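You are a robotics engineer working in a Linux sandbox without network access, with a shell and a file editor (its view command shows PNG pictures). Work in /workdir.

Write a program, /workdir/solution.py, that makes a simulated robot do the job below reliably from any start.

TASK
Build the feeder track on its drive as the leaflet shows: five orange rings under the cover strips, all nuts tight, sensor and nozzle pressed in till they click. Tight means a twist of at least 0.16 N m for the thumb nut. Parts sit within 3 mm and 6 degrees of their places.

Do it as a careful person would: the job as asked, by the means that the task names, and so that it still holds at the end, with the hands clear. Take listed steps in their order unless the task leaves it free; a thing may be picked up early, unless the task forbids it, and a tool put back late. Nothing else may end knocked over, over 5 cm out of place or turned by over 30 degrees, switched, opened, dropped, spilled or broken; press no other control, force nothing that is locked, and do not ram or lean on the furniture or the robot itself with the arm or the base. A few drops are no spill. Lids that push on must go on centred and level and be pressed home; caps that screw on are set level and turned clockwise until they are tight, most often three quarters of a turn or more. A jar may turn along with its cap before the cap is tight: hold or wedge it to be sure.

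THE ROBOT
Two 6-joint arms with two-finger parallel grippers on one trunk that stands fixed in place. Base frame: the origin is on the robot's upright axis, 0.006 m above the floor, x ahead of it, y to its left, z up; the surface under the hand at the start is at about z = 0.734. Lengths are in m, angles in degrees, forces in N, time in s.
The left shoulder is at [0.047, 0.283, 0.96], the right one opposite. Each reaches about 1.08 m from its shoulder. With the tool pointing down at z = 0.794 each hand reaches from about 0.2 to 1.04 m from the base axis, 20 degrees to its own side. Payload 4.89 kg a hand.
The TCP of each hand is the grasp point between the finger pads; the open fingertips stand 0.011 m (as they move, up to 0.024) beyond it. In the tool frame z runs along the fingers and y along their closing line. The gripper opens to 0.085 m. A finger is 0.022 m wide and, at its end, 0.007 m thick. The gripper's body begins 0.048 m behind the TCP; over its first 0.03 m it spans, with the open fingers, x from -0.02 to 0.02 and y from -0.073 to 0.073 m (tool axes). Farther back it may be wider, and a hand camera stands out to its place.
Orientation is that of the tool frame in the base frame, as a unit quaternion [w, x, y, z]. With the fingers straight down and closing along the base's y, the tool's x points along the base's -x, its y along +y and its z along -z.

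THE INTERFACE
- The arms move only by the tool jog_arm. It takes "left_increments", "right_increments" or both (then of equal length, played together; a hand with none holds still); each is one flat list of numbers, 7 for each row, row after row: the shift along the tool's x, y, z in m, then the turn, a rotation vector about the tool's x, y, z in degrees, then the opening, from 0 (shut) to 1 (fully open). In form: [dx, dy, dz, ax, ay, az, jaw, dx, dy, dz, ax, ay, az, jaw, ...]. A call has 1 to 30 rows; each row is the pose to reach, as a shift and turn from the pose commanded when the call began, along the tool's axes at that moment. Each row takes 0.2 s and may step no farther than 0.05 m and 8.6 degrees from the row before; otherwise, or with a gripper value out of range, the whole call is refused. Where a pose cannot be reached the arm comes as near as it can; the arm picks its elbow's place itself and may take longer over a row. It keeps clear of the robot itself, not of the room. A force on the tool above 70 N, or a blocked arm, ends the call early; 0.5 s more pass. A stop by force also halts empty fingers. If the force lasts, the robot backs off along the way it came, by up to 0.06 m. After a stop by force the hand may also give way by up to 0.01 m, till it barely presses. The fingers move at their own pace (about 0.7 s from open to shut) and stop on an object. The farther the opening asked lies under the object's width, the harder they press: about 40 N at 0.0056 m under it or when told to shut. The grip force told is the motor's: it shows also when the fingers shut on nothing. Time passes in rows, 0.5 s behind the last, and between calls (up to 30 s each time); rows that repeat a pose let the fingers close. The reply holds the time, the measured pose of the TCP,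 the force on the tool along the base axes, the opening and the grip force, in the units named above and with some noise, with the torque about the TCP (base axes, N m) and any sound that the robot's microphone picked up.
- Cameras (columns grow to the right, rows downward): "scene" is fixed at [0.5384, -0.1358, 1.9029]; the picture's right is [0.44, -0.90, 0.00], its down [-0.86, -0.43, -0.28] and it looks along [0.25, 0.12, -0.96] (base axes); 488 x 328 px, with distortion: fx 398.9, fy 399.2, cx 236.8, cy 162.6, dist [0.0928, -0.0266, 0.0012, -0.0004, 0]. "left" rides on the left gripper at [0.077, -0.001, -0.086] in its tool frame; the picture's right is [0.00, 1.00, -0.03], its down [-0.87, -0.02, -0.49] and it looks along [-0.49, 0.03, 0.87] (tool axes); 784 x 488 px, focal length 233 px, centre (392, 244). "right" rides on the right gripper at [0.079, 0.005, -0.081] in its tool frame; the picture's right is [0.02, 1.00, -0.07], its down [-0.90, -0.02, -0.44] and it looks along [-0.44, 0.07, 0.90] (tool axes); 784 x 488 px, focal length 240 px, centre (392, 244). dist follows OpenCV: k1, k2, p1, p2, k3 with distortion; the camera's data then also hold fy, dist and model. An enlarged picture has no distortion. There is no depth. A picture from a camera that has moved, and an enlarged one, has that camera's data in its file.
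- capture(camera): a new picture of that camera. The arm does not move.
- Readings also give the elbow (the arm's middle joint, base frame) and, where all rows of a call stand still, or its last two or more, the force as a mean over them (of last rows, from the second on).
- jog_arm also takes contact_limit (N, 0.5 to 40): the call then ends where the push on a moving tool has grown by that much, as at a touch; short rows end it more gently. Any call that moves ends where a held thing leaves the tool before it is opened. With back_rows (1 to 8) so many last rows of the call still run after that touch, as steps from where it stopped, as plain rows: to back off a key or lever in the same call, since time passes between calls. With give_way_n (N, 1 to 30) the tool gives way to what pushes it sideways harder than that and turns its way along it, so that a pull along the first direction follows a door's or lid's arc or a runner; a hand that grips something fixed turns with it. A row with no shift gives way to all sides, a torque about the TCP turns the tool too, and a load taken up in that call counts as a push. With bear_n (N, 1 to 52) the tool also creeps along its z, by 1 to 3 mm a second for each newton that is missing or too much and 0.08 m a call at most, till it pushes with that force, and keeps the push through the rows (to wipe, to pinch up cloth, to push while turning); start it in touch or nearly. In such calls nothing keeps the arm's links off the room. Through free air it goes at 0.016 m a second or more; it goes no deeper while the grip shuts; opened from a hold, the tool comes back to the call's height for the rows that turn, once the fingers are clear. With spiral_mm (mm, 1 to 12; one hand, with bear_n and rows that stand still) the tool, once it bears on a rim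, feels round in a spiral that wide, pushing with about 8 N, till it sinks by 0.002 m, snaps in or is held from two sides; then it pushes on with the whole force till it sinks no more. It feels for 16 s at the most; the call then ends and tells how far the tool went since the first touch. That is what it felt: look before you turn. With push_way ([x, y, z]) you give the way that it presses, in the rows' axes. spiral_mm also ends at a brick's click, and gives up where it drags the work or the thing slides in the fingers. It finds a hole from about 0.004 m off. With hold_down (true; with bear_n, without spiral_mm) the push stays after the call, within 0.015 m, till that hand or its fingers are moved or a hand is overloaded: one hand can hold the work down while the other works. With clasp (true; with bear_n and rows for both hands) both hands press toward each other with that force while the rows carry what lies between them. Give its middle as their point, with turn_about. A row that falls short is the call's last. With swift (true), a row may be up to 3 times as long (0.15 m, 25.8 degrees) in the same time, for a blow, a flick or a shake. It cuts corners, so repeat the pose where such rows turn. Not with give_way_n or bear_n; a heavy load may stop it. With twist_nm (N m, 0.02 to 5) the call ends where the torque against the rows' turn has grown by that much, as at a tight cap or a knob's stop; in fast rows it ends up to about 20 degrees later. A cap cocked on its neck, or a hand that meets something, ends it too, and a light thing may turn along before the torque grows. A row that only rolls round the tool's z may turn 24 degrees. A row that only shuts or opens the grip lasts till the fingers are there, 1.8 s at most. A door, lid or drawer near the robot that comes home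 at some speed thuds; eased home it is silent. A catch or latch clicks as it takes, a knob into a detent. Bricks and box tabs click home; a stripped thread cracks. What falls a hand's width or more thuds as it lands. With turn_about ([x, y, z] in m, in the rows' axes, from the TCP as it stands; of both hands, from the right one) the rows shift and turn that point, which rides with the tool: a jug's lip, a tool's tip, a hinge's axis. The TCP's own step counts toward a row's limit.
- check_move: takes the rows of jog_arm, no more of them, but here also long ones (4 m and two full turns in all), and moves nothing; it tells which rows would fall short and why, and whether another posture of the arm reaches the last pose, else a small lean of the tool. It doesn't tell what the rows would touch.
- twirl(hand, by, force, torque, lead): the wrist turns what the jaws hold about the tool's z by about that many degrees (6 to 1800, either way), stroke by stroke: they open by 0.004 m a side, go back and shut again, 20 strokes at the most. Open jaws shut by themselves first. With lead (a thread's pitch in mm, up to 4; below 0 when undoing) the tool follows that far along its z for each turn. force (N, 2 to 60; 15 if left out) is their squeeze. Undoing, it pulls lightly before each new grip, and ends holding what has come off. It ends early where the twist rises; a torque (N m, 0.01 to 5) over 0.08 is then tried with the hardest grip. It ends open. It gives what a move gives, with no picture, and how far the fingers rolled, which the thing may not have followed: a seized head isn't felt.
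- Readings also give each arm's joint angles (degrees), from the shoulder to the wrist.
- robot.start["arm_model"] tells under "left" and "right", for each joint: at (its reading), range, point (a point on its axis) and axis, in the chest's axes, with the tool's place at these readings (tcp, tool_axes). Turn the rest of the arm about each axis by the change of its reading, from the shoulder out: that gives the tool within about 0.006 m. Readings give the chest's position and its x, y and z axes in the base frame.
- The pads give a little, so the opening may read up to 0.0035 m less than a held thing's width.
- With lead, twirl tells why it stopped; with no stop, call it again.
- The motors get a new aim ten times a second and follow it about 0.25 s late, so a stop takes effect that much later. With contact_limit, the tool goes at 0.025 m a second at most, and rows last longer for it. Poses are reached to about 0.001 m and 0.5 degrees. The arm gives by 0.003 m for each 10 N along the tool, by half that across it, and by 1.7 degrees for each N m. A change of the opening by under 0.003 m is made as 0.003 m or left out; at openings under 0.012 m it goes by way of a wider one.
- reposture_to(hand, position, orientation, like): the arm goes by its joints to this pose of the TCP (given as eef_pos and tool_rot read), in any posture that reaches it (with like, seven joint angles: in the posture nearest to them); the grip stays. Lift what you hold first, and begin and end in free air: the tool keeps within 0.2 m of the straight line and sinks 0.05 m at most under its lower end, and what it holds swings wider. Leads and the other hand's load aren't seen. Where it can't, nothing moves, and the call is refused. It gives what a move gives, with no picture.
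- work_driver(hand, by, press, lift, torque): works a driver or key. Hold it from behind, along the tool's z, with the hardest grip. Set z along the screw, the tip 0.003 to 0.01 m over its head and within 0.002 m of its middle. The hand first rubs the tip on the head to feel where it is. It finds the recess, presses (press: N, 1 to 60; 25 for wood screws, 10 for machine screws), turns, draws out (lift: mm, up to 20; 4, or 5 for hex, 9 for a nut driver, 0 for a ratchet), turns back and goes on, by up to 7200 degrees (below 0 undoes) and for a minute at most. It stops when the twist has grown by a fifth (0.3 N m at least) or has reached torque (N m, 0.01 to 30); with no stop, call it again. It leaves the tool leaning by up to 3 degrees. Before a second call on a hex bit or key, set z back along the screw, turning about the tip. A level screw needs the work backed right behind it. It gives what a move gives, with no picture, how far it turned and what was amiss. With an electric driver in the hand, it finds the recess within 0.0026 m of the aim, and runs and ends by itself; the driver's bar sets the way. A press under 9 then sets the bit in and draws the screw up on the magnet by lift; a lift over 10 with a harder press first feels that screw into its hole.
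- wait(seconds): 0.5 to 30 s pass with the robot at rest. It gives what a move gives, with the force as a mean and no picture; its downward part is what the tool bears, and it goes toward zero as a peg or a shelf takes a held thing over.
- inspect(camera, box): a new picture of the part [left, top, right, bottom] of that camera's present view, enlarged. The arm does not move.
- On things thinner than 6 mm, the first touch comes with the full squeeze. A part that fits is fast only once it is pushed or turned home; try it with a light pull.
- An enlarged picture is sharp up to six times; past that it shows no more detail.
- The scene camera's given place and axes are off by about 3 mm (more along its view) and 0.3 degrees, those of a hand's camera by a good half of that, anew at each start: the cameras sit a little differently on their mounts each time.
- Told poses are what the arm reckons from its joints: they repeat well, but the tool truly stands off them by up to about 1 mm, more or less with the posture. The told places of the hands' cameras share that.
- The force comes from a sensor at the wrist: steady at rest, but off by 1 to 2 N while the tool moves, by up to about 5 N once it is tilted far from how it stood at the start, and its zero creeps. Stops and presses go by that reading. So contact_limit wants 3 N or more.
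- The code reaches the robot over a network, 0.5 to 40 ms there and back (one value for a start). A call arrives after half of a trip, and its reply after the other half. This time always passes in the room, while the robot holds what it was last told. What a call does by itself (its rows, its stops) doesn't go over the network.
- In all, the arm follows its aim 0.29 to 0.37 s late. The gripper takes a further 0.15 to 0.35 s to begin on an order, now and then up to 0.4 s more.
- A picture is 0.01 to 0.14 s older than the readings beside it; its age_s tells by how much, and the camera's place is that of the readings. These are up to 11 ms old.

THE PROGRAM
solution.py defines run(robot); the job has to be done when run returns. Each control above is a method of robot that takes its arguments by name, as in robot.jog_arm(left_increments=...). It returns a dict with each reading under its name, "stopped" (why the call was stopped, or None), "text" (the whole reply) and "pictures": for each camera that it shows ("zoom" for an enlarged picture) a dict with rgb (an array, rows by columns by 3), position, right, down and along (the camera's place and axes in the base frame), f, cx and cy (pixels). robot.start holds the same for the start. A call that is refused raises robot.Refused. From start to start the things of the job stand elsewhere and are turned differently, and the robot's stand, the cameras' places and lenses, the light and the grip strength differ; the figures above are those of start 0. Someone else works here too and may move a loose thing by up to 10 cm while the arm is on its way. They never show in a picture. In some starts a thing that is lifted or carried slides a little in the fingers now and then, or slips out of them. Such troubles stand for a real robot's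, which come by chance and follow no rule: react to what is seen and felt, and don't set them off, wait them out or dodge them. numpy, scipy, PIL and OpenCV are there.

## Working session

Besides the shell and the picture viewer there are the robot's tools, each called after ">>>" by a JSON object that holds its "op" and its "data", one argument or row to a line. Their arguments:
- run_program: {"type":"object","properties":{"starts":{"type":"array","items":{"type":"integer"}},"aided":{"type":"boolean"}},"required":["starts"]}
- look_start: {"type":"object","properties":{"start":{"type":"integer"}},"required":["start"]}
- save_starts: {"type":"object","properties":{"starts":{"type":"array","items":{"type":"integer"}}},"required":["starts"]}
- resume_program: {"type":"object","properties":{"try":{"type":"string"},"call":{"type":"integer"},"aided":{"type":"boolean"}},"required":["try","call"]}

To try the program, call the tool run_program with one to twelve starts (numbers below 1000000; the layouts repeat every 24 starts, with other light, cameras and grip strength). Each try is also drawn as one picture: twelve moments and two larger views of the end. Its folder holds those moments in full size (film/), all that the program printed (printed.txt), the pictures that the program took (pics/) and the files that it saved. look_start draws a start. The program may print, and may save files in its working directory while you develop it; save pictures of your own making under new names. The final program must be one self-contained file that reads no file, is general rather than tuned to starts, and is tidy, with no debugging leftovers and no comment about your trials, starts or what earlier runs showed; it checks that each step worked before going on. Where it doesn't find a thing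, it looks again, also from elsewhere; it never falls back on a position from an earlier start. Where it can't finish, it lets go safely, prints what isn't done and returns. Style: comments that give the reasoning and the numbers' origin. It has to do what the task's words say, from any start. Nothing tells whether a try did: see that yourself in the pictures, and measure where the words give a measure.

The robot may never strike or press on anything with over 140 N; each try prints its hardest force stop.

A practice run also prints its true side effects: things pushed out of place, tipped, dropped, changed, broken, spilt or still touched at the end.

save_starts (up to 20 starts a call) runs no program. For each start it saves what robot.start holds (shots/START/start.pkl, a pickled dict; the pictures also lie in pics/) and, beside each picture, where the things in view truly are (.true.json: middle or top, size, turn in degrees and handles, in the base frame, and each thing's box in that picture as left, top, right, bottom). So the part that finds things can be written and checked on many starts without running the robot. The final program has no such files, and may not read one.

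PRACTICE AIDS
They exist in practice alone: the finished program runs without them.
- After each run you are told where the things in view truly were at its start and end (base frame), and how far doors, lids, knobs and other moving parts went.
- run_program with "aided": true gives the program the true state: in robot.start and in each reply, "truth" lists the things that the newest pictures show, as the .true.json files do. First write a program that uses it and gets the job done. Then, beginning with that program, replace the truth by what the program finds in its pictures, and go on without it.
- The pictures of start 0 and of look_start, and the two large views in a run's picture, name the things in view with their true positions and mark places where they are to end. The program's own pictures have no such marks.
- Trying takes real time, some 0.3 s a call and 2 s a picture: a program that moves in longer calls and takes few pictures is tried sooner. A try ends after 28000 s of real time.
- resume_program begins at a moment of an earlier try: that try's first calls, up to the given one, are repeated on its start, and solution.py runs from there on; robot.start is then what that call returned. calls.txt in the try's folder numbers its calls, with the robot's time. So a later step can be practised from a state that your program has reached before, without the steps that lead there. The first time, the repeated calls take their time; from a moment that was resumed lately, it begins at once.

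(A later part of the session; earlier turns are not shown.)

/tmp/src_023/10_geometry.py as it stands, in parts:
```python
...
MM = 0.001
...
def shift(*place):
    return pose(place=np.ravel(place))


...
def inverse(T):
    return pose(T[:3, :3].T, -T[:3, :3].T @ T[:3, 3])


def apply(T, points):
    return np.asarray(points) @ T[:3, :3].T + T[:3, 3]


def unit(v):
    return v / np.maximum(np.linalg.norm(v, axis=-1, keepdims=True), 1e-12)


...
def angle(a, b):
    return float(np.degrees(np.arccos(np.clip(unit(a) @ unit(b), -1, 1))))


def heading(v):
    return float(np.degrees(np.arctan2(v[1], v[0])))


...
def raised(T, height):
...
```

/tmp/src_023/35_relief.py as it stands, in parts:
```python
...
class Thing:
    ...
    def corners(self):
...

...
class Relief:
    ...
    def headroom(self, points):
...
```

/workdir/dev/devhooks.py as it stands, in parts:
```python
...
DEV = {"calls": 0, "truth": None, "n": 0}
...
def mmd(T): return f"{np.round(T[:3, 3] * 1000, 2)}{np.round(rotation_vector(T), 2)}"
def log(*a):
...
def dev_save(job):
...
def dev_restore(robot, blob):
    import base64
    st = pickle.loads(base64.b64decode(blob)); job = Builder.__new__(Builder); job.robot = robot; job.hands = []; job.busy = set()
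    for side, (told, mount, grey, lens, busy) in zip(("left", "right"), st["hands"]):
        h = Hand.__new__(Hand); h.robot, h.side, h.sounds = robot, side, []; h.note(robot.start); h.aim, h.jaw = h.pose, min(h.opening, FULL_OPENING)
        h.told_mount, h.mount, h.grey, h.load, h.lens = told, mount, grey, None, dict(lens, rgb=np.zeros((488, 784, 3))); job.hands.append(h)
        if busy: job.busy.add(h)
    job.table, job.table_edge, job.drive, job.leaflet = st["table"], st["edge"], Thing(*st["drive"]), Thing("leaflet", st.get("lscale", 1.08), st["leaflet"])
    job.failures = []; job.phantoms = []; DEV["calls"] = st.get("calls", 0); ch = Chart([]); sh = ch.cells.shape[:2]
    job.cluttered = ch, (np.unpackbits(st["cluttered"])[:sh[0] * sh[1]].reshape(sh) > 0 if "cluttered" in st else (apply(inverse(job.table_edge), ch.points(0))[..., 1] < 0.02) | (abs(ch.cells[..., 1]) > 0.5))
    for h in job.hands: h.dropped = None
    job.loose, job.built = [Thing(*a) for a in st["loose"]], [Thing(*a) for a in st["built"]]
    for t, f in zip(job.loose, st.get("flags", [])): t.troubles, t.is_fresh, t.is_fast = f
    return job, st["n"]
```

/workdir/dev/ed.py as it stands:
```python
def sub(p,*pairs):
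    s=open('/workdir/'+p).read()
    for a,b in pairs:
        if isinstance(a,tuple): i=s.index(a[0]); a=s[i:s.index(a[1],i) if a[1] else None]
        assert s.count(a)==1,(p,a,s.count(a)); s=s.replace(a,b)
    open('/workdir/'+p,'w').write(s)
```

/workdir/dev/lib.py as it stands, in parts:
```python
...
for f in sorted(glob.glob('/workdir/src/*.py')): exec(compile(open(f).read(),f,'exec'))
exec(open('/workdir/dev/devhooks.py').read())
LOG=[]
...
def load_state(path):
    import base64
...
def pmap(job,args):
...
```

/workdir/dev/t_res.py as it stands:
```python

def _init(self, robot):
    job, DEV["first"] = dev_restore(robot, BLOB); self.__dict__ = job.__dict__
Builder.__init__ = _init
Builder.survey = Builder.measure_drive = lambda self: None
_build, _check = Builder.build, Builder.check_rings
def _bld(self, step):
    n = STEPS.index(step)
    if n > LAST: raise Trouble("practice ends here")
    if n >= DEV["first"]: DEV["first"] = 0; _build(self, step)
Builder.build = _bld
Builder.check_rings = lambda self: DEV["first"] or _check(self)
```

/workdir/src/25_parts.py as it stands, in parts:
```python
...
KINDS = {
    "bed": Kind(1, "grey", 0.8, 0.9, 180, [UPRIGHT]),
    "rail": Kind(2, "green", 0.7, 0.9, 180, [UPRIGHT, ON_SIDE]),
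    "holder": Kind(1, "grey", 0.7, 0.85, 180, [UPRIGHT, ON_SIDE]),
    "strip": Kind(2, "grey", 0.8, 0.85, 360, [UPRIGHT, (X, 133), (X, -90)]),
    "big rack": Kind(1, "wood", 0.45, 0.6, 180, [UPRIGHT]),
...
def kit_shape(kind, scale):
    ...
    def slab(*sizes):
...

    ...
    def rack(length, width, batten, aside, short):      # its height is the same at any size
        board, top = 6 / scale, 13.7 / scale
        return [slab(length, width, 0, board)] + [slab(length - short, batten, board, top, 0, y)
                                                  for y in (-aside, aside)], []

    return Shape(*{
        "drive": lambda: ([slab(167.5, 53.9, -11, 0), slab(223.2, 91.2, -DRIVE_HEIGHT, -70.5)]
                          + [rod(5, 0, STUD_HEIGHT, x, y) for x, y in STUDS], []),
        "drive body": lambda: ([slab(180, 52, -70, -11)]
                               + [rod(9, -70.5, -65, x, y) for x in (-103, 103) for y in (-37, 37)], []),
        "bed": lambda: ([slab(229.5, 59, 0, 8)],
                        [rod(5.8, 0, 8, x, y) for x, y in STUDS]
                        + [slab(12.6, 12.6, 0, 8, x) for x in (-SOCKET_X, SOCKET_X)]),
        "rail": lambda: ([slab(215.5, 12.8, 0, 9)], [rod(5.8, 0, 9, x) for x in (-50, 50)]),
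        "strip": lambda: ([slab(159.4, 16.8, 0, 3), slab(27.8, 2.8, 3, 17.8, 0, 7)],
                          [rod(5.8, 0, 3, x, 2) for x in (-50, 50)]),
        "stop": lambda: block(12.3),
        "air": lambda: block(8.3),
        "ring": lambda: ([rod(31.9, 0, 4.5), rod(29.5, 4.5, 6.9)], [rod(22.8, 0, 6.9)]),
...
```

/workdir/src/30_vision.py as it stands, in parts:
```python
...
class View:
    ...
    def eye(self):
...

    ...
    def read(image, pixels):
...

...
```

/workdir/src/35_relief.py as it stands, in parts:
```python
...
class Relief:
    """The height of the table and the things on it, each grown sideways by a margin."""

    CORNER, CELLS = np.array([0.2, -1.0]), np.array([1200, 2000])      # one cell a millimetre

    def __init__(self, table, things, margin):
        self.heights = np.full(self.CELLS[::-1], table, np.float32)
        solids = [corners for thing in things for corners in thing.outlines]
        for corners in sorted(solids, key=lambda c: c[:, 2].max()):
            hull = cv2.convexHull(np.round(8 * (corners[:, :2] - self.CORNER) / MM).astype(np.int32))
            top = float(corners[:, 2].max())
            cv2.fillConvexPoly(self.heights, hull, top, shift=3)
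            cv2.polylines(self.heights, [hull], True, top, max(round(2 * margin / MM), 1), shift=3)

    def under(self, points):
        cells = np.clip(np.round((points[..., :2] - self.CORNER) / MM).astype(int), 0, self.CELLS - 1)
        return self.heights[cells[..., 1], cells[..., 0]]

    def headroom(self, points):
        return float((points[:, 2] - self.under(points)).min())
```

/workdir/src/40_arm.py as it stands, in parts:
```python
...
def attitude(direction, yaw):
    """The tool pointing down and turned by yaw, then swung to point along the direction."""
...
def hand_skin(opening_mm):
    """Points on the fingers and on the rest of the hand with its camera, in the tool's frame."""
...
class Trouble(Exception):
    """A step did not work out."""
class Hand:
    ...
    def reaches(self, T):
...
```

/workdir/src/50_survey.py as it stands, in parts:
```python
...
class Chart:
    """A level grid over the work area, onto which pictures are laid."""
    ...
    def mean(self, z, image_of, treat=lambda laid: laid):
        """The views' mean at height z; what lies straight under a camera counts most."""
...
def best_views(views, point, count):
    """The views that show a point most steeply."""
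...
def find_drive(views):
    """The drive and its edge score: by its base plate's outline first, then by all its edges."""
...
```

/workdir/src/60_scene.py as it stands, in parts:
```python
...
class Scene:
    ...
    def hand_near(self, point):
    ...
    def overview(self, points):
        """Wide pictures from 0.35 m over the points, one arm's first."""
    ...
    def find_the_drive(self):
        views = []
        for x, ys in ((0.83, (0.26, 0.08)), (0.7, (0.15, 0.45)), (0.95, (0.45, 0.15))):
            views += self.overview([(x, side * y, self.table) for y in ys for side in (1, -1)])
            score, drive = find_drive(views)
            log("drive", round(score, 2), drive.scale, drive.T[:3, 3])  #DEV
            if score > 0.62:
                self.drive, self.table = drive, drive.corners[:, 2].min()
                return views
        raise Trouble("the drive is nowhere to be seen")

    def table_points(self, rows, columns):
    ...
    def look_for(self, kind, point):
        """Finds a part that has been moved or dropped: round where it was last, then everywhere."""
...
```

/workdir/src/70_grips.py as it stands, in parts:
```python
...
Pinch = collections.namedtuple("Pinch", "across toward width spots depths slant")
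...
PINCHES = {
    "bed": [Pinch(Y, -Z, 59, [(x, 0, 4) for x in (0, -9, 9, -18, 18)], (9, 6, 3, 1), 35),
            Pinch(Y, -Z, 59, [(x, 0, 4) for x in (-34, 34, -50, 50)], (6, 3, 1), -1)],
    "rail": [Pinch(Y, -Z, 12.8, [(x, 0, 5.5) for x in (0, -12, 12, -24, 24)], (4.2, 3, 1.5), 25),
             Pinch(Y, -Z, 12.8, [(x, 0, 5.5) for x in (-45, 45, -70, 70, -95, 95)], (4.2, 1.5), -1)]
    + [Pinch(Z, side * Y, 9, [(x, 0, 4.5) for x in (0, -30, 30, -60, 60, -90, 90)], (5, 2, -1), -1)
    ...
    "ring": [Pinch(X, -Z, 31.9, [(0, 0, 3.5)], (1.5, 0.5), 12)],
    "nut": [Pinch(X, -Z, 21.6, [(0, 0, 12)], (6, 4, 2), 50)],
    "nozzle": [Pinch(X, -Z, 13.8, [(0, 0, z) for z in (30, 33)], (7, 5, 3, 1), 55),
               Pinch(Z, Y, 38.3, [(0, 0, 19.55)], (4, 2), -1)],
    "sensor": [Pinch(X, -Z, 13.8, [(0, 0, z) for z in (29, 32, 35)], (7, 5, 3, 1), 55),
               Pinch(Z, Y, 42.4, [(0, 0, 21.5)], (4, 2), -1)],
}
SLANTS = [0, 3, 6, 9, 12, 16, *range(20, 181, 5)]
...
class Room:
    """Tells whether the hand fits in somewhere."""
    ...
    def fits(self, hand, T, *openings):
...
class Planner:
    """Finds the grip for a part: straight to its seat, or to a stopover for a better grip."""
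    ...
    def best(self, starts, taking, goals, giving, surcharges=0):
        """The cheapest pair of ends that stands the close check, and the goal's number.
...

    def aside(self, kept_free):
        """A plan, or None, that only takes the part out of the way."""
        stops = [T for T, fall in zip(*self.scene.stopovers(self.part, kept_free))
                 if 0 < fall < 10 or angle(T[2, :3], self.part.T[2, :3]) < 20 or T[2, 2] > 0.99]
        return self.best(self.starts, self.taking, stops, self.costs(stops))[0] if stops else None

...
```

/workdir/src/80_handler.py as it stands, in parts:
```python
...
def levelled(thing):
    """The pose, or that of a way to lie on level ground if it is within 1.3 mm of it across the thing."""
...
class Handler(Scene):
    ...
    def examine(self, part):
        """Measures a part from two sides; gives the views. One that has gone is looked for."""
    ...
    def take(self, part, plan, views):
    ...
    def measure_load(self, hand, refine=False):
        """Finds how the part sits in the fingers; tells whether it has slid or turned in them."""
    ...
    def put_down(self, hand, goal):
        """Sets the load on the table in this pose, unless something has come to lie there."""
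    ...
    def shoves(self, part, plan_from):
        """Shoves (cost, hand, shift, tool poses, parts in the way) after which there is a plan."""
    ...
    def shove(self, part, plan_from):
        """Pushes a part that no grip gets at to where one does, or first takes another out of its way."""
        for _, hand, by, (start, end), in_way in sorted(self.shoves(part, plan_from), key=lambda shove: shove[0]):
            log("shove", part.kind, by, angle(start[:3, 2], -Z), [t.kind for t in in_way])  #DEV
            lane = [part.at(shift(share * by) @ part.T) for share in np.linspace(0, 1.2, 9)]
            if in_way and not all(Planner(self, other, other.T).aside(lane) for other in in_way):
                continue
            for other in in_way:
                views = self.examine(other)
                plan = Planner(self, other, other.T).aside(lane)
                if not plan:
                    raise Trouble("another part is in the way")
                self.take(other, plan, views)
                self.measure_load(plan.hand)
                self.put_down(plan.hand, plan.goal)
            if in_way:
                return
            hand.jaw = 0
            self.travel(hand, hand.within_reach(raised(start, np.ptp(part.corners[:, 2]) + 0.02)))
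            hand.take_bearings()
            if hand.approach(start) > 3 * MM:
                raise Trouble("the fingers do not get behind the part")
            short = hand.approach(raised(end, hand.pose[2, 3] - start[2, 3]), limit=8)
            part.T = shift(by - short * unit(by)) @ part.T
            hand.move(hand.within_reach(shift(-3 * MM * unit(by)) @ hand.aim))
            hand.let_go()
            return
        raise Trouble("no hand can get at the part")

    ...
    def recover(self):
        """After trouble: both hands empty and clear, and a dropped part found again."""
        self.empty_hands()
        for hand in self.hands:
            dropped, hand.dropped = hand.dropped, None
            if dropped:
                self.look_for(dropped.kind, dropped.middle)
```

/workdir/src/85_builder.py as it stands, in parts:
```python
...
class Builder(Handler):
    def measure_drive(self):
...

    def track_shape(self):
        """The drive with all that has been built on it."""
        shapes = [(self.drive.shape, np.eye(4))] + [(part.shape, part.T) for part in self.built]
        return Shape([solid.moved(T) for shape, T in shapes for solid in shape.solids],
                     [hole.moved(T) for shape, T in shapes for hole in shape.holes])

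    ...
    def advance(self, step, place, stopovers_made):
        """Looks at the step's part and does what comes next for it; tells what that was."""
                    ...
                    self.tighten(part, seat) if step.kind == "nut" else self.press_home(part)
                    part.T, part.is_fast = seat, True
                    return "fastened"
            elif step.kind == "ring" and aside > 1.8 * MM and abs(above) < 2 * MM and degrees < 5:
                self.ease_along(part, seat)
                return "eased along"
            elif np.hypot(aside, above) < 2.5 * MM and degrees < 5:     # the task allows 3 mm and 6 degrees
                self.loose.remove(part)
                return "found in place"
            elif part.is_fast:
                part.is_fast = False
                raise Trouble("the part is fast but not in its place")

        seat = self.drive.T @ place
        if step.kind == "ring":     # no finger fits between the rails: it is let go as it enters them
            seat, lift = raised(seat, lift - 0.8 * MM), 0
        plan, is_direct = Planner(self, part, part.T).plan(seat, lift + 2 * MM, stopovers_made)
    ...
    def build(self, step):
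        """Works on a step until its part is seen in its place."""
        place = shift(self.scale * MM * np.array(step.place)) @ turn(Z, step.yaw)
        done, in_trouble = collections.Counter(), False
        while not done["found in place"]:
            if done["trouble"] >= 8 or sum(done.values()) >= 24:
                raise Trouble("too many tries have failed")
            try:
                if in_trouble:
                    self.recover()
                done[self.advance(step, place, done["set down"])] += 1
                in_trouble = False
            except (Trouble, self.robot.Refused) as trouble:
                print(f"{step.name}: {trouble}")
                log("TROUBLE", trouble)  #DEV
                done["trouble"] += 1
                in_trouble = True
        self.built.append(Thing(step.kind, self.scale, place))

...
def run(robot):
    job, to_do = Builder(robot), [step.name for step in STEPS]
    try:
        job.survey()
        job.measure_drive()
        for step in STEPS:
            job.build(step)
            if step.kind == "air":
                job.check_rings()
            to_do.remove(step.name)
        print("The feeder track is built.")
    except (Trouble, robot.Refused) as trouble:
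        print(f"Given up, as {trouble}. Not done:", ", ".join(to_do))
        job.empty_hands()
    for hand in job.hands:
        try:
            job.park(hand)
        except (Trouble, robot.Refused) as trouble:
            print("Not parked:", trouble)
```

View /tmp/a.png

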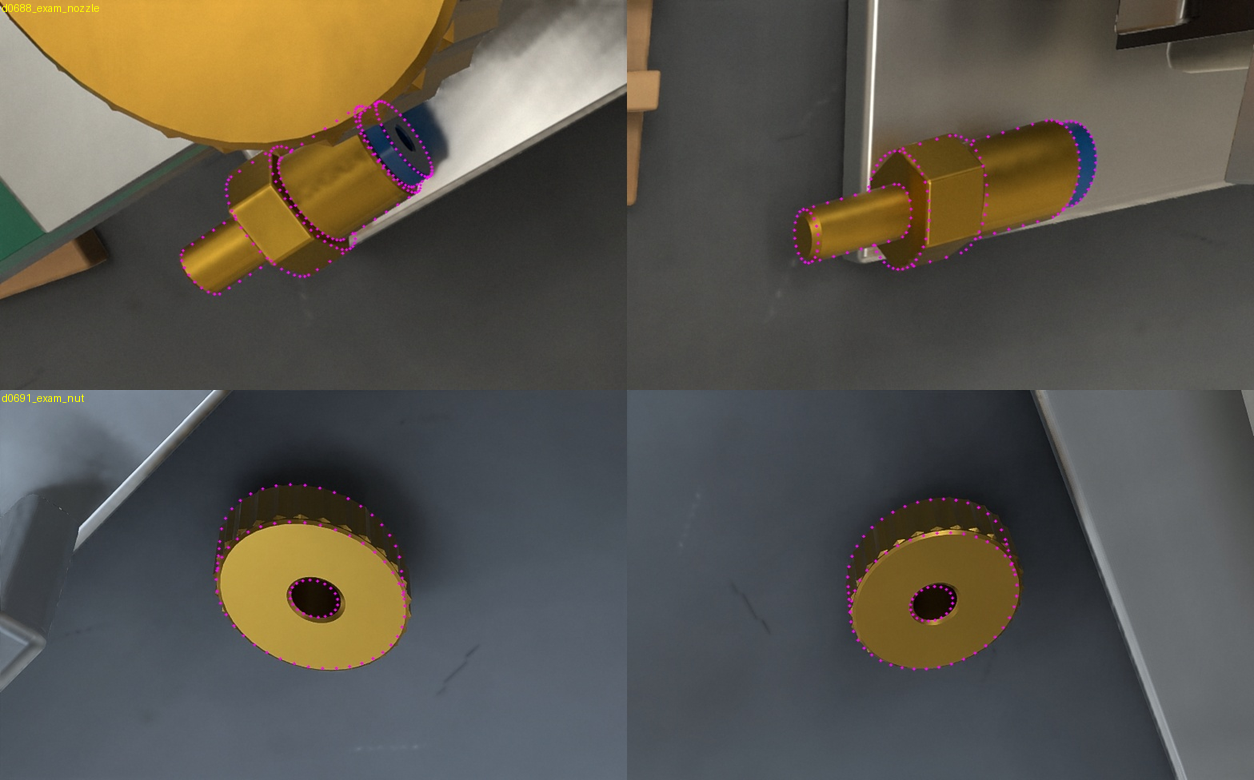

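View /workdir/runs/036_start16/map.png

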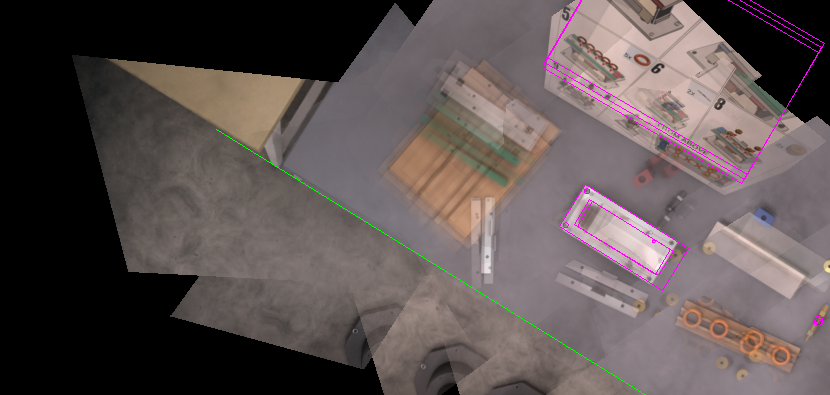

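```bash
cd /workdir && cat dev/why.py; sed -n 1,125p src/50_survey.py
```

```text
exec(open('/workdir/dev/lib.py').read())
def why(a,n,xy=None):
    sc=load_state(a if '/' in a else f'/workdir/data/state_{a}.pkl'); k=sc.scale*MM
    for i,st in list(enumerate(STEPS))[len(sc.built):]:
        place=shift(k*np.array(st.place))@turn(Z,st.yaw); seat,lift=sc.drive.T@place,k*(st.entry-st.place[2])
        if st.kind=='ring': seat,lift=raised(seat,lift-.8*MM),0
        c=sorted((t for t in sc.loose if t.kind==st.kind),key=lambda t:np.linalg.norm(t.middle-seat[:3,3]))
        if i==n: break
        if c: sc.loose.remove(c[0])
        sc.built.append(Thing(st.kind,sc.scale,place))
    part=c[0]; part.T=levelled(part); part.T=raised(part.T,max(sc.table-part.corners[:,2].min(),0)); P=Planner(sc,part,part.T); seats=twins(part.kind,seat)
    seating=P.costs(seats)+.3*P.costs([raised(T,lift) for T in seats]); seating[:,~P.builds]=np.inf
    print(a,st.name,np.round(part.middle,3),'z-axis',np.round(part.T[:3,2],2),'seat',np.round(seat[:3,3],3),'in drive',np.round(apply(inverse(sc.drive.T),part.middle)*1000))
    for name,C,poses in (('take',P.taking,P.starts),('seat',seating,seats)):
        for h,hand in enumerate(sc.hands):
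            idx=np.argwhere(np.isfinite(C[h])); R=collections.Counter(); tl=[]
            for n_,p in idx[np.random.permutation(len(idx))[:600]]:
                hold=P.holds[n_]; T=poses[p]@hold.tool; sk=[hand_skin(round(o/MM)) for o in (hold.width,open_for(hold.width))]
                r='fingers' if min(P.room.fine.headroom(apply(T,f)) for f,_ in sk)<.6*MM else 'body' if P.room.coarse.headroom(apply(T,sk[1][1]))<5*MM else 'arm' if P.room.coarse.headroom(arm_skin(hand.side,T))<10*MM else 'ok'
                R[r]+=1
                if r=='ok': tl.append((round(angle(T[:3,2],-Z)),round(angle(hold.tool[:3,2],-Z))))
            print('  ',name,hand.side,len(idx),dict(R),'tilt',(min(t[0] for t in tl),max(t[0] for t in tl)) if tl else '','slant',sorted({t[1] for t in tl}))
    return sc,part,P
if __name__=='__main__':
  for x in sys.argv[1:]:
    a,n=x.split(':'); why(a,int(n))


# ----------------------------------------------------------------------------------------------
# Finding things. Pictures laid onto a level chart give likely places; there each way a thing can
# lie is tried against the pictures' edges, and the best is fitted.
# ----------------------------------------------------------------------------------------------

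SCALES = (0.93, 0.965, 1.0, 1.035, 1.07)
RACK_SCALES = (0.86, 0.895, *SCALES, 1.105, 1.14)      # the racks vary by themselves as well
# Small parts from above, in mm: their radius, that of their hole, and the height of what shows.
PATCHES = {"ring": (16, 11, 5), "nut": (11, 0, 13), "air": (14, 0, 22), "stop": (14, 0, 22)}


def colour_steps(tones):
    """Colour steps as complex numbers: their clarity (0..1) and twice their direction."""
    doubled = np.square((cv2.Sobel(tones, -1, 1, 0) + 1j * cv2.Sobel(tones, -1, 0, 1)) / 8).sum(-1)
    size = np.sqrt(np.abs(doubled))
    crest = np.maximum(size - 0.7 * cv2.GaussianBlur(size, (0, 0), 1.5) - 1, 0)     # no soft shadows
    return crest / (crest + CLEAR_EDGE / 2) * doubled / (np.abs(doubled) + 1e-6)


def steps_toward(steps, degrees):
    turned = steps * np.exp(-2j * np.radians(degrees))
    return np.float32(np.maximum(turned.real - 0.7 * np.abs(turned.imag), 0))


def strongest(places, count):
    """The best of (score, x, y, heading, ...) without their near twins."""
    kept = []
    for place in sorted(places, reverse=True):
        if len(kept) < count and all(np.hypot(place[1] - x, place[2] - y) > 0.012
                                     or abs(wrap(2 * (place[3] - a))) > 24 for _, x, y, a, *_ in kept):
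            kept.append(place)
    return kept


class Chart:
    """A level grid over the work area, onto which pictures are laid."""

    def __init__(self, views, low=(0.35, -0.95), high=(1.30, 0.95), cell=2 * MM):
        self.views, self.low, self.cell, self.kept = views, np.array(low), cell, {}
        self.cells = np.stack(np.meshgrid(*map(np.arange, low, high, [cell] * 2)), -1)

    def points(self, z):
        return np.dstack([self.cells, np.full(self.cells.shape[:2], z)])

    def mean(self, z, image_of, treat=lambda laid: laid):
        """The views' mean at height z; what lies straight under a camera counts most."""
        points = self.points(z)
        total, weights = np.zeros(points.shape[:2], np.complex64), np.full(points.shape[:2], 0.02)
        for view in self.views:
            rows, columns = np.nonzero(view.shows(view.project(points[::8, ::8])))
            if len(rows):
                part = tuple(slice(max(8 * at.min() - 8, 0), 8 * at.max() + 8) for at in (rows, columns))
                pixels, height = view.project(points[part]), view.eye[2] - z
                blurred = cv2.GaussianBlur(image_of(view), (0, 0), 0.4 * self.cell * view.f / height)
                weight = (height ** 2 / np.square(points[part] - view.eye).sum(-1)) ** 4
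                weight *= cv2.erode(np.uint8(view.shows(pixels)), None)
                total[part] += weight * treat(view.read(blurred, pixels))
                weights[part] += weight
        return total / weights

    def edges(self, z):
        """Colour steps that truly lie at height z add up; others fade."""
        level = round(z / (2 * MM))
        if level not in self.kept:
            self.kept[level] = np.complex64(self.mean(z, lambda view: view.tone, colour_steps))
        return self.kept[level]

    def shade(self, z, colour):
        return np.float32(self.mean(z, lambda view: view.shade(colour)).real)

    def patches(self, shade, allowed, radius, hole):
        """Places (score, x, y, heading) of round patches that stand out from their ground."""
        n = int(1.6 * radius / self.cell)
        y, x = np.mgrid[-n:n + 1, -n:n + 1] * self.cell
        r = np.hypot(x, y)
        patch = (r <= radius) & (r >= hole)
        # Against the likest half of its ground, so that the rim of a large area does not count.
        halves = [(r <= 1.6 * radius) & ~patch & (side > 0) for side in (x, -x, y, -y)]
        inside, *grounds = (cv2.filter2D(shade, -1, part / part.sum()) for part in [patch] + halves)
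        score = inside - np.max(grounds, 0)
        peaks = allowed & (score > 0.07) & (score == cv2.dilate(score, np.ones((7, 7), np.uint8)))
        return [(s, x, y, 0) for s, (x, y) in zip(score[peaks], self.cells[peaks])]

    def scan(self, edges, shade, headings, rate):
        """Places (score, x, y, heading) where rate(edges along, edges across, shade) is highest."""
        places = []
        left, top, columns, rows = cv2.boundingRect(View.grown(np.uint8(shade > 0.4), 20))
        edges, shade = (image[top:top + rows, left:left + columns] for image in (edges, shade))
        low = self.low + self.cell * np.array([left, top])
        for degrees in headings if rows else ():
            R = turn(Z, -degrees)[:2, :2]
            corners = np.array([[0, 0], [columns, 0], [0, rows], [columns, rows]]) @ R.T
            images = steps_toward(edges, degrees + 90), steps_toward(edges, degrees), shade
            score = rate(*(cv2.warpAffine(image, np.c_[R, -corners.min(0)], np.int32(np.ptp(corners, axis=0)))
                           for image in images))
            for _ in range(3):
                _, best, _, at = cv2.minMaxLoc(score)
                cv2.circle(score, at, 6, 0, -1)
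                places.append((best, *(low + self.cell * (at + corners.min(0)) @ R), degrees))
        return places

    def rectangles(self, edges, shade, length, width, headings=range(0, 180, 2)):
        a, b = round(length / self.cell / 2), round(width / self.cell / 2)

        def rate(along, across, inside):
            sides = cv2.dilate(cv2.blur(along, (2 * a + 1, 1)), np.ones((2, 1), np.uint8)) + 0.02
            ends = cv2.dilate(cv2.blur(across, (1, 2 * b - 1)), np.ones((1, 3), np.uint8)) + 0.1
            return (np.roll(sides, b, 0) * np.roll(sides, -b, 0) * np.roll(ends, a, 1)
                    * np.roll(ends, -a, 1) * cv2.blur(inside, (2 * a - 1, 2 * b - 1)) ** 2)

        return self.scan(edges, shade, headings, rate)

    def border(self, edges, shade, length, headings):
        """The pose of the best straight edge that has the shade on its left (+y) and not on its right."""
        n = round(length / self.cell)

        def rate(along, _, inside):
            band = cv2.blur(inside, (n, 15))
            return cv2.blur(along, (n, 1)) * np.roll(band, -8, 0) * (1.2 - np.roll(band, 8, 0))

        _, x, y, degrees = max(self.scan(edges, shade, headings, rate))
        return shift(x, y, 0) @ turn(Z, degrees)
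```

View /workdir/runs/036_start19/map.png

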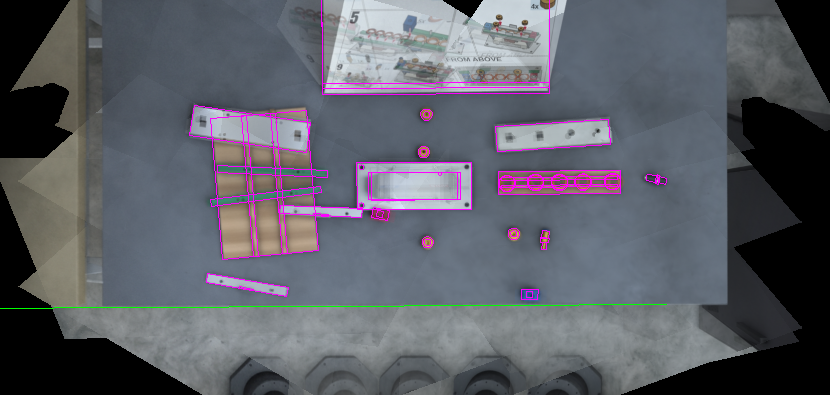

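```bash
cd /workdir && sed -n '/^def find_drive/,/^def recognise/p' src/50_survey.py; sed -n '/def shove_poses/,/def empty_hands/p' src/80_handler.py | head -50
```

```text
def find_drive(views):
    """The drive and its edge score: by its base plate's outline first, then by all its edges."""
    # The views agree best at the height of the low things' edges, some 10 mm over the table.
    coarse, chart = Chart(views, cell=4 * MM), Chart(views)
    z = max(np.arange(0.69, 0.81, 0.005), key=lambda z: np.square(abs(coarse.edges(z))).sum())
    table = z - 0.010
    edges, grey = chart.edges(z - 0.003), chart.shade(z, "grey")
    tried = []
    for scale in SCALES:
        outlines = chart.rectangles(edges, grey, *kit_shape("drive", scale).size[:2], range(-134, -45, 2))
        for _, x, y, degrees in strongest(outlines, 3):
            drive = Thing("drive", scale, shift(x, y, table + DRIVE_HEIGHT * scale * MM) @ turn(Z, degrees))
            near = best_views(views, drive.middle, 6)
            drive = resized(drive, near, (5, 4, 3, 2, 1.5, 1), (5, 5, 8, 0.01, 0.01, 3), 3)
            tried.append((edge_score(drive.shape, drive.T, near, 1), drive))
    return max(tried, key=lambda pair: pair[0])


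def find_leaflet(chart, table, allowed, headings):
    """The leaflet, by the white margin along its foot, which is about 420 mm long."""
    pale = chart.shade(table, "pale") * allowed
    foot = chart.border(chart.edges(table), pale, 0.42, headings)
    xs = np.arange(-0.28, 0.28, chart.cell)
    cells = (apply(foot, np.outer(xs, X) + 0.004 * Y)[:, :2] - chart.low) / chart.cell
    whiteness = np.cumsum(View.read(pale, cells[None])[0] - 0.4)
    left, right = xs[whiteness[xs < -0.16].argmin()], xs[xs > 0.16][whiteness[xs > 0.16].argmax()]
    log("leaflet", left, right)  #DEV
    return Thing("leaflet", round((right - left) / 0.42, 3), foot @ shift((left + right) / 2, 0, table))


def likeness(thing, views, tolerance, others=()):
    """How well a thing matches the pictures (0..1), by its edges and its colour."""
    def share(colour, points):
        shades = [view.shade(colour, view.silhouette(points) > view.hidden) for view in views]
        return sum(map(np.sum, shades)) / (sum(map(len, shades)) + 1)

    kind, outlines = KINDS[thing.kind], thing.outlines
    coloured = min(share(kind.colour, outlines) / kind.share, 1)
    if thing.kind == "nozzle":      # its blue cap tells it from a nut, and its top from its foot
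        coloured = min(share("brass", outlines[:3]) / kind.share, 0.5 + 5 * share("blue", outlines[3:]), 1)
    return edge_score(thing.shape, thing.T, views, tolerance, others) * coloured


def resting(kind, scale, rotation, place):
    """A thing turned so, with its centroid over the place and its lowest point at that height."""
    shape = kit_shape(kind, scale)
    foot = [*apply(rotation, shape.centroid)[:2], apply(rotation, shape.corners)[:, 2].min()]
    return Thing(kind, scale, shift(np.subtract(place, foot)) @ rotation)


def ways_to_lie(kind, scale, place, headings):
    for axis, degrees in KINDS[kind].lies:
        alike = KINDS[kind].period if degrees % 180 == 0 else 360
        for yaw in sorted({h % alike if alike else 0 for h in headings}):
            yield resting(kind, scale, turn(Z, yaw) @ turn(axis, degrees), place)


def ways_to_lean(thing, floor):
    """The thing tilted every way about its middle, as where it has fallen against something."""
    if thing.shape.is_long:
        turns = [turn(Z, heading(thing.T[:3, 0]) + yaw) @ turn(Y, pitch) @ turn(X, roll)
                 for yaw in range(0, KINDS[thing.kind].period, 180)
                 for pitch in range(-30, 31, 5) for roll in range(-90, 270 if thing.kind == "strip" else 90, 20)]
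    else:
        turns = [turn(Z, yaw) @ turn(X, tilt) @ turn(Z, spin) for tilt in range(0, 181, 15)
                 for yaw in np.linspace(0, 360, 1 + int(20 * np.sin(np.radians(tilt))), False)
                 for spin in range(0, KINDS[thing.kind].period or 1, 20)]
    tilted = [thing.at(shift(thing.middle) @ R @ shift(-thing.shape.middle)) for R in turns]
    return [way.at(raised(way.T, max(floor - way.corners[:, 2].min(), 0))) for way in tilted]


def grid(x, y, z):
    """Offsets of up to so many mm along each axis, 1.5 mm apart (3 mm in height)."""
    steps = [step * np.arange(-(span // step), span // step + 1) for span, step in zip((x, y, z), (1.5, 1.5, 3))]
    return np.array(list(itertools.product(*steps))) * MM


def recognise(guesses, views, offsets, others=(), tolerance=1.0, tilt=2):
    def shove_poses(self, part, hand, by):
        """The tool poses between which the shut fingers push a part by so much, or None."""
        room, crowded, way = Room(self, part), Room(self), unit(by)
        skin, centre = apply(part.T, part.shape.skin), apply(part.T, part.shape.centroid)
        if any(room.fine.headroom(skin + share * by) < -4 * MM for share in np.linspace(0.15, 1, 18)):
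            return None
        behind = centre + (((skin - centre) @ way).min() - 4 * MM) * way
        outward = hand.outward(centre)
        for toward, lean, yaw in itertools.product((outward, way * np.sign(way @ outward)), range(0, 66, 5), range(0, 360, 90)):
            R = attitude(leaning(toward, lean), heading(way) + yaw)
            tips = apply(R, hand_skin(0)[0])
            tips = tips[tips[:, 2] < tips[:, 2].min() + max(np.ptp(skin[:, 2]) - 2 * MM, MM)]
            front = tips[tips @ way > (tips @ way).max() - 2 * MM].mean(0)
            start = shift(*(behind - front)[:2], 0) @ R
            tips = apply(start, hand_skin(0)[0])
            low = max(skin[:, 2].min() - tips[:, 2].min(), *(-room.fine.headroom(tips + d) for d in (0, by / 2, by)))
            path = [shift(share * (by + 4 * MM * way)) @ raised(start, low + 1.5 * MM) for share in np.linspace(0, 1, 8)]
            if (tips[:, 2].min() + low < centre[2] and crowded.fits(hand, path[0], 0)
                    and all(room.fits(hand, T, 0) for T in path) and hand.reaches(raised(path[0], 0.03))):
                return path[0], path[-1]
        return None

    def shoves(self, part, plan_from):
        """Shoves (cost, hand, shift, tool poses, parts in the way) after which there is a plan."""
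        is_round, hand = not KINDS[part.kind].period, self.hand_near(part.middle)
        stands_round = is_round and abs(part.T[2, 2]) > 0.95
        axis = part.T[:3, 2 if is_round and not stands_round else abs(part.T[2, :3]).argmin()]
        ways = [turn(Z, heading(axis) + degrees)[:3, 0] for degrees in range(0, 360, 45 if stands_round else 90)]
        shifts = [distance * way for distance in (0.02, 0.05, 0.09) for way in ways]
        if not part.shape.is_long:      # close behind the drive, the hand has room only along it
            shifts += [side * distance * self.drive.T[:3, 0] for distance in (0.07, 0.14, 0.21) for side in (-1, 1)]
        for by in shifts:
            scene = copy.copy(self)
            lane = Relief(self.table, [part.at(shift(share * by) @ part.T) for share in np.linspace(0.2, 1, 9)], 0.013)
            in_way = [other for other in self.loose if other.kind in PINCHES and other is not part
                      and lane.under(apply(other.T, other.shape.skin)).max() > self.table + MM]
            scene.loose = [thing for thing in self.loose if thing not in in_way]
            poses = apply(inverse(self.table_edge), part.middle + by)[1] > 0.03 and scene.shove_poses(part, hand, by)
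            plan = poses and plan_from(scene, shift(by) @ part.T)
            if plan:
                lengthwise = part.shape.is_long * abs(by @ axis)     # which may tip it off its rack
                yield plan.cost + 10 * len(in_way) + 50 * np.linalg.norm(by) + 500 * lengthwise, hand, by, poses, in_way

    def shove(self, part, plan_from):
        """Pushes a part that no grip gets at to where one does, or first takes another out of its way."""
        for _, hand, by, (start, end), in_way in sorted(self.shoves(part, plan_from), key=lambda shove: shove[0]):
            log("shove", part.kind, by, angle(start[:3, 2], -Z), [t.kind for t in in_way])  #DEV
            lane = [part.at(shift(share * by) @ part.T) for share in np.linspace(0, 1.2, 9)]
            if in_way and not all(Planner(self, other, other.T).aside(lane) for other in in_way):
                continue
```

```bash
cd /workdir && cat > /tmp/e.py <<'EOF'
exec(open('/workdir/dev/ed.py').read())
sub('src/50_survey.py',
("low=(0.35, -0.95), high=(1.30, 0.95)","low=(0.31, -1.05), high=(1.30, 1.05)"),
("range(-134, -45, 2)","range(-146, -33, 2)"))
sub('src/35_relief.py',("np.array([0.2, -1.0]), np.array([1200, 2000])","np.array([0.2, -1.1]), np.array([1200, 2200])"))
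sub('src/60_scene.py',
('''            score, drive = find_drive(views)
''','''            score, drive = find_drive(views)
            log("drive at first", round(score, 2), drive.scale, drive.T[:3, 3])  #DEV
            if score > 0.5:     # it may show in one picture only, which leaves its distance open
                around = apply(drive.T, [(-0.13, 0.03, 0), (0, -0.08, 0), (0.13, 0.03, 0)])
                views += self.overview([(*point[:2], self.table) for point in around])
                score, drive = find_drive(best_views(views, drive.middle, 5))
'''))
sub('src/25_parts.py',
('''        "bed": lambda:''','''        "whole track": lambda: ([slab(238, 76, 0, 42)], []),      # with some 4 mm to spare
        "bed": lambda:'''))
sub('src/70_grips.py',
('''    def aside(self, kept_free):''','''    def any_grip(self):
        """A plan, or None, that takes the part and leaves it where it is."""
        return self.best(self.starts, self.taking, self.starts, self.taking)[0]

    def aside(self, kept_free):'''))
sub('src/80_handler.py',
(("    def shove_poses(self, part, hand, by):","    def shoves(self"),'''    def move_aside(self, part, views, kept_free):
        """Carries a part to a free spot; tells whether there was a grip for that."""
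        plan = Planner(self, part, part.T).aside(kept_free)
        if plan:
            self.take(part, plan, views)
            self.measure_load(plan.hand)
            self.put_down(plan.hand, plan.goal)
        return bool(plan)

    def shove_poses(self, part, by):
        """A hand and the poses between which its shut fingers push a part by so much, or None."""
        room, crowded, way = Room(self, part), Room(self), unit(by)
        skin, centre = apply(part.T, part.shape.skin), apply(part.T, part.shape.centroid)
        if any(room.fine.headroom(skin + share * by) < -4 * MM for share in np.linspace(0.15, 1, 18)):
            return None
        behind = centre + (((skin - centre) @ way).min() - 4 * MM) * way
        slopes = np.unique(np.tan(np.radians(np.outer((-1, 1), SLANTS[:14]))))
        leans = sorted(itertools.product(slopes, slopes), key=lambda lean: np.hypot(*lean))
        for (along, across), yaw in itertools.product(leans, range(0, 360, 90)):
            R = attitude(unit(along * way + across * np.cross(Z, way) - Z), heading(way) + yaw)
            tips = apply(R, hand_skin(0)[0])
            tips = tips[tips[:, 2] < tips[:, 2].min() + max(np.ptp(skin[:, 2]) - 2 * MM, MM)]
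            front = tips[tips @ way > (tips @ way).max() - 2 * MM].mean(0)
            start = shift(*(behind - front)[:2], 0) @ R
            tips = apply(start, hand_skin(0)[0])
            low = max(skin[:, 2].min() - tips[:, 2].min(), *(-room.fine.headroom(tips + d) for d in (0, by / 2, by)))
            path = [shift(share * (by + 4 * MM * way)) @ raised(start, low + 1.5 * MM) for share in np.linspace(0, 1, 15)]
            for hand in self.hands:
                if (tips[:, 2].min() + low < centre[2] and hand.reaches(raised(path[0], 0.03))
                        and crowded.fits(hand, path[0], 0) and all(room.fits(hand, T, 0) for T in path[::-1])):
                    return hand, path[0], path[-1]
        return None

'''),
('''        """Shoves (cost, hand, shift, tool poses, parts in the way) after which there is a plan."""
        is_round, hand = not KINDS[part.kind].period, self.hand_near(part.middle)
''','''        """Shoves (cost, shift, hand and poses, parts in the way) after which there is a plan."""
        is_round = not KINDS[part.kind].period
'''),
('''            poses = apply(inverse(self.table_edge), part.middle + by)[1] > 0.03 and scene.shove_poses(part, hand, by)
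''','''            poses = apply(inverse(self.table_edge), part.middle + by)[1] > 0.03 and scene.shove_poses(part, by)
'''),
("500 * lengthwise, hand, by, poses, in_way","500 * lengthwise, by, poses, in_way"),
("for _, hand, by, (start, end), in_way in sorted","for _, by, (hand, start, end), in_way in sorted"),
(("                views = self.examine(other)\n","            if in_way:\n"),'''                if not self.move_aside(other, self.examine(other), lane):
                    raise Trouble("another part is in the way")
'''),
('''                self.look_for(dropped.kind, dropped.middle)
''','''                self.look_for(dropped.kind, dropped.middle)

    def persist(self, name, work):
        """Calls work, with a count of what it has told so far, until it tells "done"."""
        told, in_trouble = collections.Counter(), False
        while not told["done"]:
            if told["trouble"] >= 8 or sum(told.values()) >= 24:
                raise Trouble("too many tries have failed")
            try:
                if in_trouble:
                    self.recover()
                told[work(told)] += 1
                in_trouble = False
            except (Trouble, self.robot.Refused) as trouble:
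                print(f"{name}: {trouble}")
                log("TROUBLE", trouble)  #DEV
                told["trouble"] += 1
                in_trouble = True
'''))
sub('src/85_builder.py',
('''return "found in place"''','''return "done"'''),
(("        done, in_trouble = collections.Counter(), False\n","        self.built.append(Thing(step.kind"),
'''        self.persist(step.name, lambda told: self.advance(step, place, told["set down"]))
'''),
('''    def track_shape(self):''','''    def grip_later(self, part, T):
        """A grip, or None, for a part in this pose when the track stands and the other parts are gone."""
        later = copy.copy(self)
        later.built = [Thing("whole track", self.scale, np.eye(4))]
        later.loose = [thing for thing in self.loose if thing.kind not in PINCHES]
        return Planner(later, part, T).any_grip()

    def bring_out_next(self):
        """Works on a part that lies where the track would shut it in; tells what was done."""
        for part in list(self.loose):
            x, y, _ = abs(apply(inverse(self.drive.T), part.middle))
            if part.kind in PINCHES and x < 0.2 and y < 0.2 and not part.troubles and not self.grip_later(part, part.T):
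                log("bring out", part.kind, x, y)  #DEV
                if self.move_aside(part, self.examine(part), [Thing("whole track", 1.5, self.drive.T)]):
                    return "set down"
                part.troubles += 1      # unless the shove works, it is left for its own step
                self.shove(part, lambda scene, T: scene.grip_later(part, T))
                part.troubles -= 1
                return "shoved"
        return "done"

    def track_shape(self):'''),
('''        job.measure_drive()
''','''        job.measure_drive()
        job.persist("making room", lambda told: job.bring_out_next())
'''))
sub('dev/devhooks.py',
('''    job.cluttered = ch, (np.unpackbits''','''    if len(st.get("cluttered", ())) < sh[0] * sh[1] // 8: ch = Chart([], (0.35, -0.95), (1.30, 0.95)); sh = ch.cells.shape[:2]
    job.cluttered = ch, (np.unpackbits'''))
EOF
python3 /tmp/e.py; cat >> dev/t_run.py <<'EOF'
_bring = Builder.bring_out_next
def _brg(self):
    dev_save(self); return _bring(self)
Builder.bring_out_next = _brg
EOF
cat >> dev/t_res.py <<'EOF'
Builder.bring_out_next = lambda self: "done" if DEV["first"] else _brg(self)
EOF
for s in 12 13 14 15 17 18 19; do cp $(ls runs/036_start$s/state_* | head -1) data/state_$s.pkl; done
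cat > dev/early.py <<'EOF'
exec(open('/workdir/dev/lib.py').read())
def job(a):
    sc=load_state(a if '/' in a else f'/workdir/data/state_{a}.pkl'); txt=f'{a}:'; t0=time.time()
    for part in list(sc.loose):
        x,y,_=apply(inverse(sc.drive.T),part.middle)
        if part.kind in PINCHES and abs(x)<.2 and abs(y)<.2 and not sc.grip_later(part,part.T):
            part.T=levelled(part); part.T=raised(part.T,max(sc.table-part.corners[:,2].min(),0))
            txt+=f' | {part.kind} {x/MM:.0f},{y/MM:.0f} '+('(fine when levelled) ' if sc.grip_later(part,part.T) else '')
            p=Planner(sc,part,part.T).aside([Thing("whole track",1.5,sc.drive.T)])
            if p: txt+=f'{p.hand.side} {angle(p.take[:3,2],-Z):.0f} to {np.round(apply(inverse(sc.drive.T),p.goal[:3,3])[:2]/MM)} later {bool(sc.grip_later(part,p.goal))}'; part.T=p.goal
            else: txt+=str([(round(c),np.round(by[:2]/MM),h.side,np.round(s[:3,2],2),[w.kind for w in way]) for c,by,(h,s,e),way in sc.shoves(part,lambda s,T:s.grip_later(part,T))])
    return txt+f' {time.time()-t0:.0f}s'
for l in pmap(job,sys.argv[1:]): print(l,flush=True)
EOF
python3 dev/early.py 19 14 12 13 15 17 18 $(seq 24 35)
```

```text
19: | nut 19,68 right 9 to [ 108. -129.] later True 3s
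14: | nozzle 103,38 [] 9s
12: 1s
13: 1s
15: 3s
17: 2s
18: 3s
24: 2s
25: 3s
26: 1s
27: | strip -47,62 right 0 to [ 414. -132.] later True 4s
28: 1s
29: 2s
30: 3s
31: 4s
32: 3s
33: | nut -43,107 left 20 to [   1. -157.] later True | nut 102,59 right 3 to [246. -80.] later True 5s
34: 2s
35: 1s
```

```bash
cd /workdir && cat > /tmp/t.py <<'EOF'
exec(open('/workdir/dev/lib.py').read())
for f in ('/workdir/data/state_14.pkl','/workdir/runs/036_start14/state_0694.pkl'):
    sc=load_state(f); part=[t for t in sc.loose if t.kind=='nozzle'][0]
    print(mmd(inverse(sc.drive.T)@part.T),np.round(apply(inverse(sc.drive.T),part.middle)/MM,1),np.round((inverse(sc.drive.T)@part.T)[:3,2],2),sc.scale)
    sc.built=[]
    P=Planner(sc,part,part.T); print(np.isfinite(P.taking).sum()); p=P.any_grip(); print(p and (p.cost,angle(p.take[:3,2],-Z),p.hold.width)); print(bool(sc.grip_later(part,part.T)))
EOF
python3 /tmp/t.py; python3 - <<'EOF'
exec(open('/workdir/dev/ed.py').read())
sub('src/25_parts.py',(('''        "drive body":''','''        "whole track"'''),'''        "drive body": lambda: ([slab(180, 52, -70, -11)], []),
'''))
EOF
python3 /tmp/t.py
```

```text
[122.67  39.21 -60.01][ 73.93 -67.71 -64.18] [103.5  37.5 -61. ] [-0.99 -0.09 -0.05] 0.9862
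62
None
False
[122.81  37.84 -60.14][ 72.72 -69.54 -66.  ] [103.6  37.  -61.1] [-1.   -0.04 -0.05] 0.9862
114
(np.float64(90.83466589569883), 27.1537034193448, np.float64(0.03777146))
False
[122.67  39.21 -60.01][ 73.93 -67.71 -64.18] [103.5  37.5 -61. ] [-0.99 -0.09 -0.05] 0.9862
62
None
False
[122.81  37.84 -60.14][ 72.72 -69.54 -66.  ] [103.6  37.  -61.1] [-1.   -0.04 -0.05] 0.9862
114
(np.float64(90.83466589569883), 27.1537034193448, np.float64(0.03777146))
False
```

```bash
cd /workdir && python3 - <<'EOF'
exec(open('/workdir/dev/ed.py').read())
sub('src/70_grips.py',
('''               Pinch(Z, Y, 38.3,''','''               Pinch(X, Z, 7.9, [(0, 0, 7)], (4, 2), -1),
               Pinch(Z, Y, 38.3,'''),
('''               Pinch(Z, Y, 42.4,''','''               Pinch(X, Z, 11.8, [(0, 0, 7)], (4, 2), -1),
               Pinch(Z, Y, 42.4,'''),
('''(6, 4, 2), 50)],''','''(6, 4, 2), 50),
            Pinch(Z, Y, 16.6, [(0, 0, 8.3)], (5, 2), -1)],'''))
EOF
python3 /tmp/t.py; python3 dev/early.py 14 19; python3 dev/plans.py $(seq 24 35) > /tmp/after.txt; python3 - <<'EOF'
for a,b in zip(open('/tmp/before.txt'),open('/tmp/after.txt')):
    A,B=a.split(),b.split(); print(A[0],[x for x in A if x not in B],[x for x in B if x not in A])
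EOF
python3 dev/drops.py 0 16 17
```

```text
[122.67  39.21 -60.01][ 73.93 -67.71 -64.18] [103.5  37.5 -61. ] [-0.99 -0.09 -0.05] 0.9862
3152
(np.float64(7.021559066899303), 1.925202934430268, np.float64(0.00779098))
False
[122.81  37.84 -60.14][ 72.72 -69.54 -66.  ] [103.6  37.  -61.1] [-1.   -0.04 -0.05] 0.9862
3316
(np.float64(7.055555549640368), 2.000000000000859, np.float64(0.00779098))
False
14: | nozzle 103,38 right 2 to [ 86. 121.] later True 7s
19: | nut 19,68 right 9 to [ 108. -129.] later True 3s
24: ['17s'] ['22s']
25: ['14s'] ['17s']
26: ['14s'] ['16s']
('nozzle', 'X0') 12 ok e.g. ['l0/0', 'l0/0', 'r6/6'] max 2 s FAIL []
('nozzle', 'X93') 12 ok e.g. ['r53/40', 'l53/40', 'r54/40'] max 6 s FAIL []
('nozzle', 'X180') 12 ok e.g. ['l40/47>l53/40', 'l40/47>l53/40', 'r35/52>l53/40'] max 7 s FAIL []
('sensor', 'X0') 12 ok e.g. ['r0/0', 'r3/3', 'r0/0'] max 3 s FAIL []
('sensor', 'X94') 12 ok e.g. ['r49/45', 'r1/1>r49/45', 'r26/26>r54/40'] max 11 s FAIL []
('sensor', 'X180') 12 ok e.g. ['r40/46>r49/45', 'r45/41>r49/45', 'l40/46>r54/40'] max 11 s FAIL []multiprocessing.pool.RemoteTraceback: 
"""
Traceback (most recent call last):
  File "/workdir/dev/plans.py", line 14, in job
    for c,h,by,(s0,s1),way in sorted(sc.shoves(part,lambda s,T:Planner(s,part,T).plan(seat,lift+2*MM,n)[0]),key=lambda o:o[0]):
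        ^^^^^^^^^^^^^^^^^^
ValueError: not enough values to unpack (expected 5, got 4)
"""

The above exception was the direct cause of the following exception:

Traceback (most recent call last):
  File "/workdir/dev/plans.py", line 33, in <module>
    for l in pmap(job,sys.argv[1:]): print(l,flush=True)
             ~~~~^^^^^^^^^^^^^^^^^^
  File "<string>", line 55, in pmap
ValueError: not enough values to unpack (expected 5, got 4)
```

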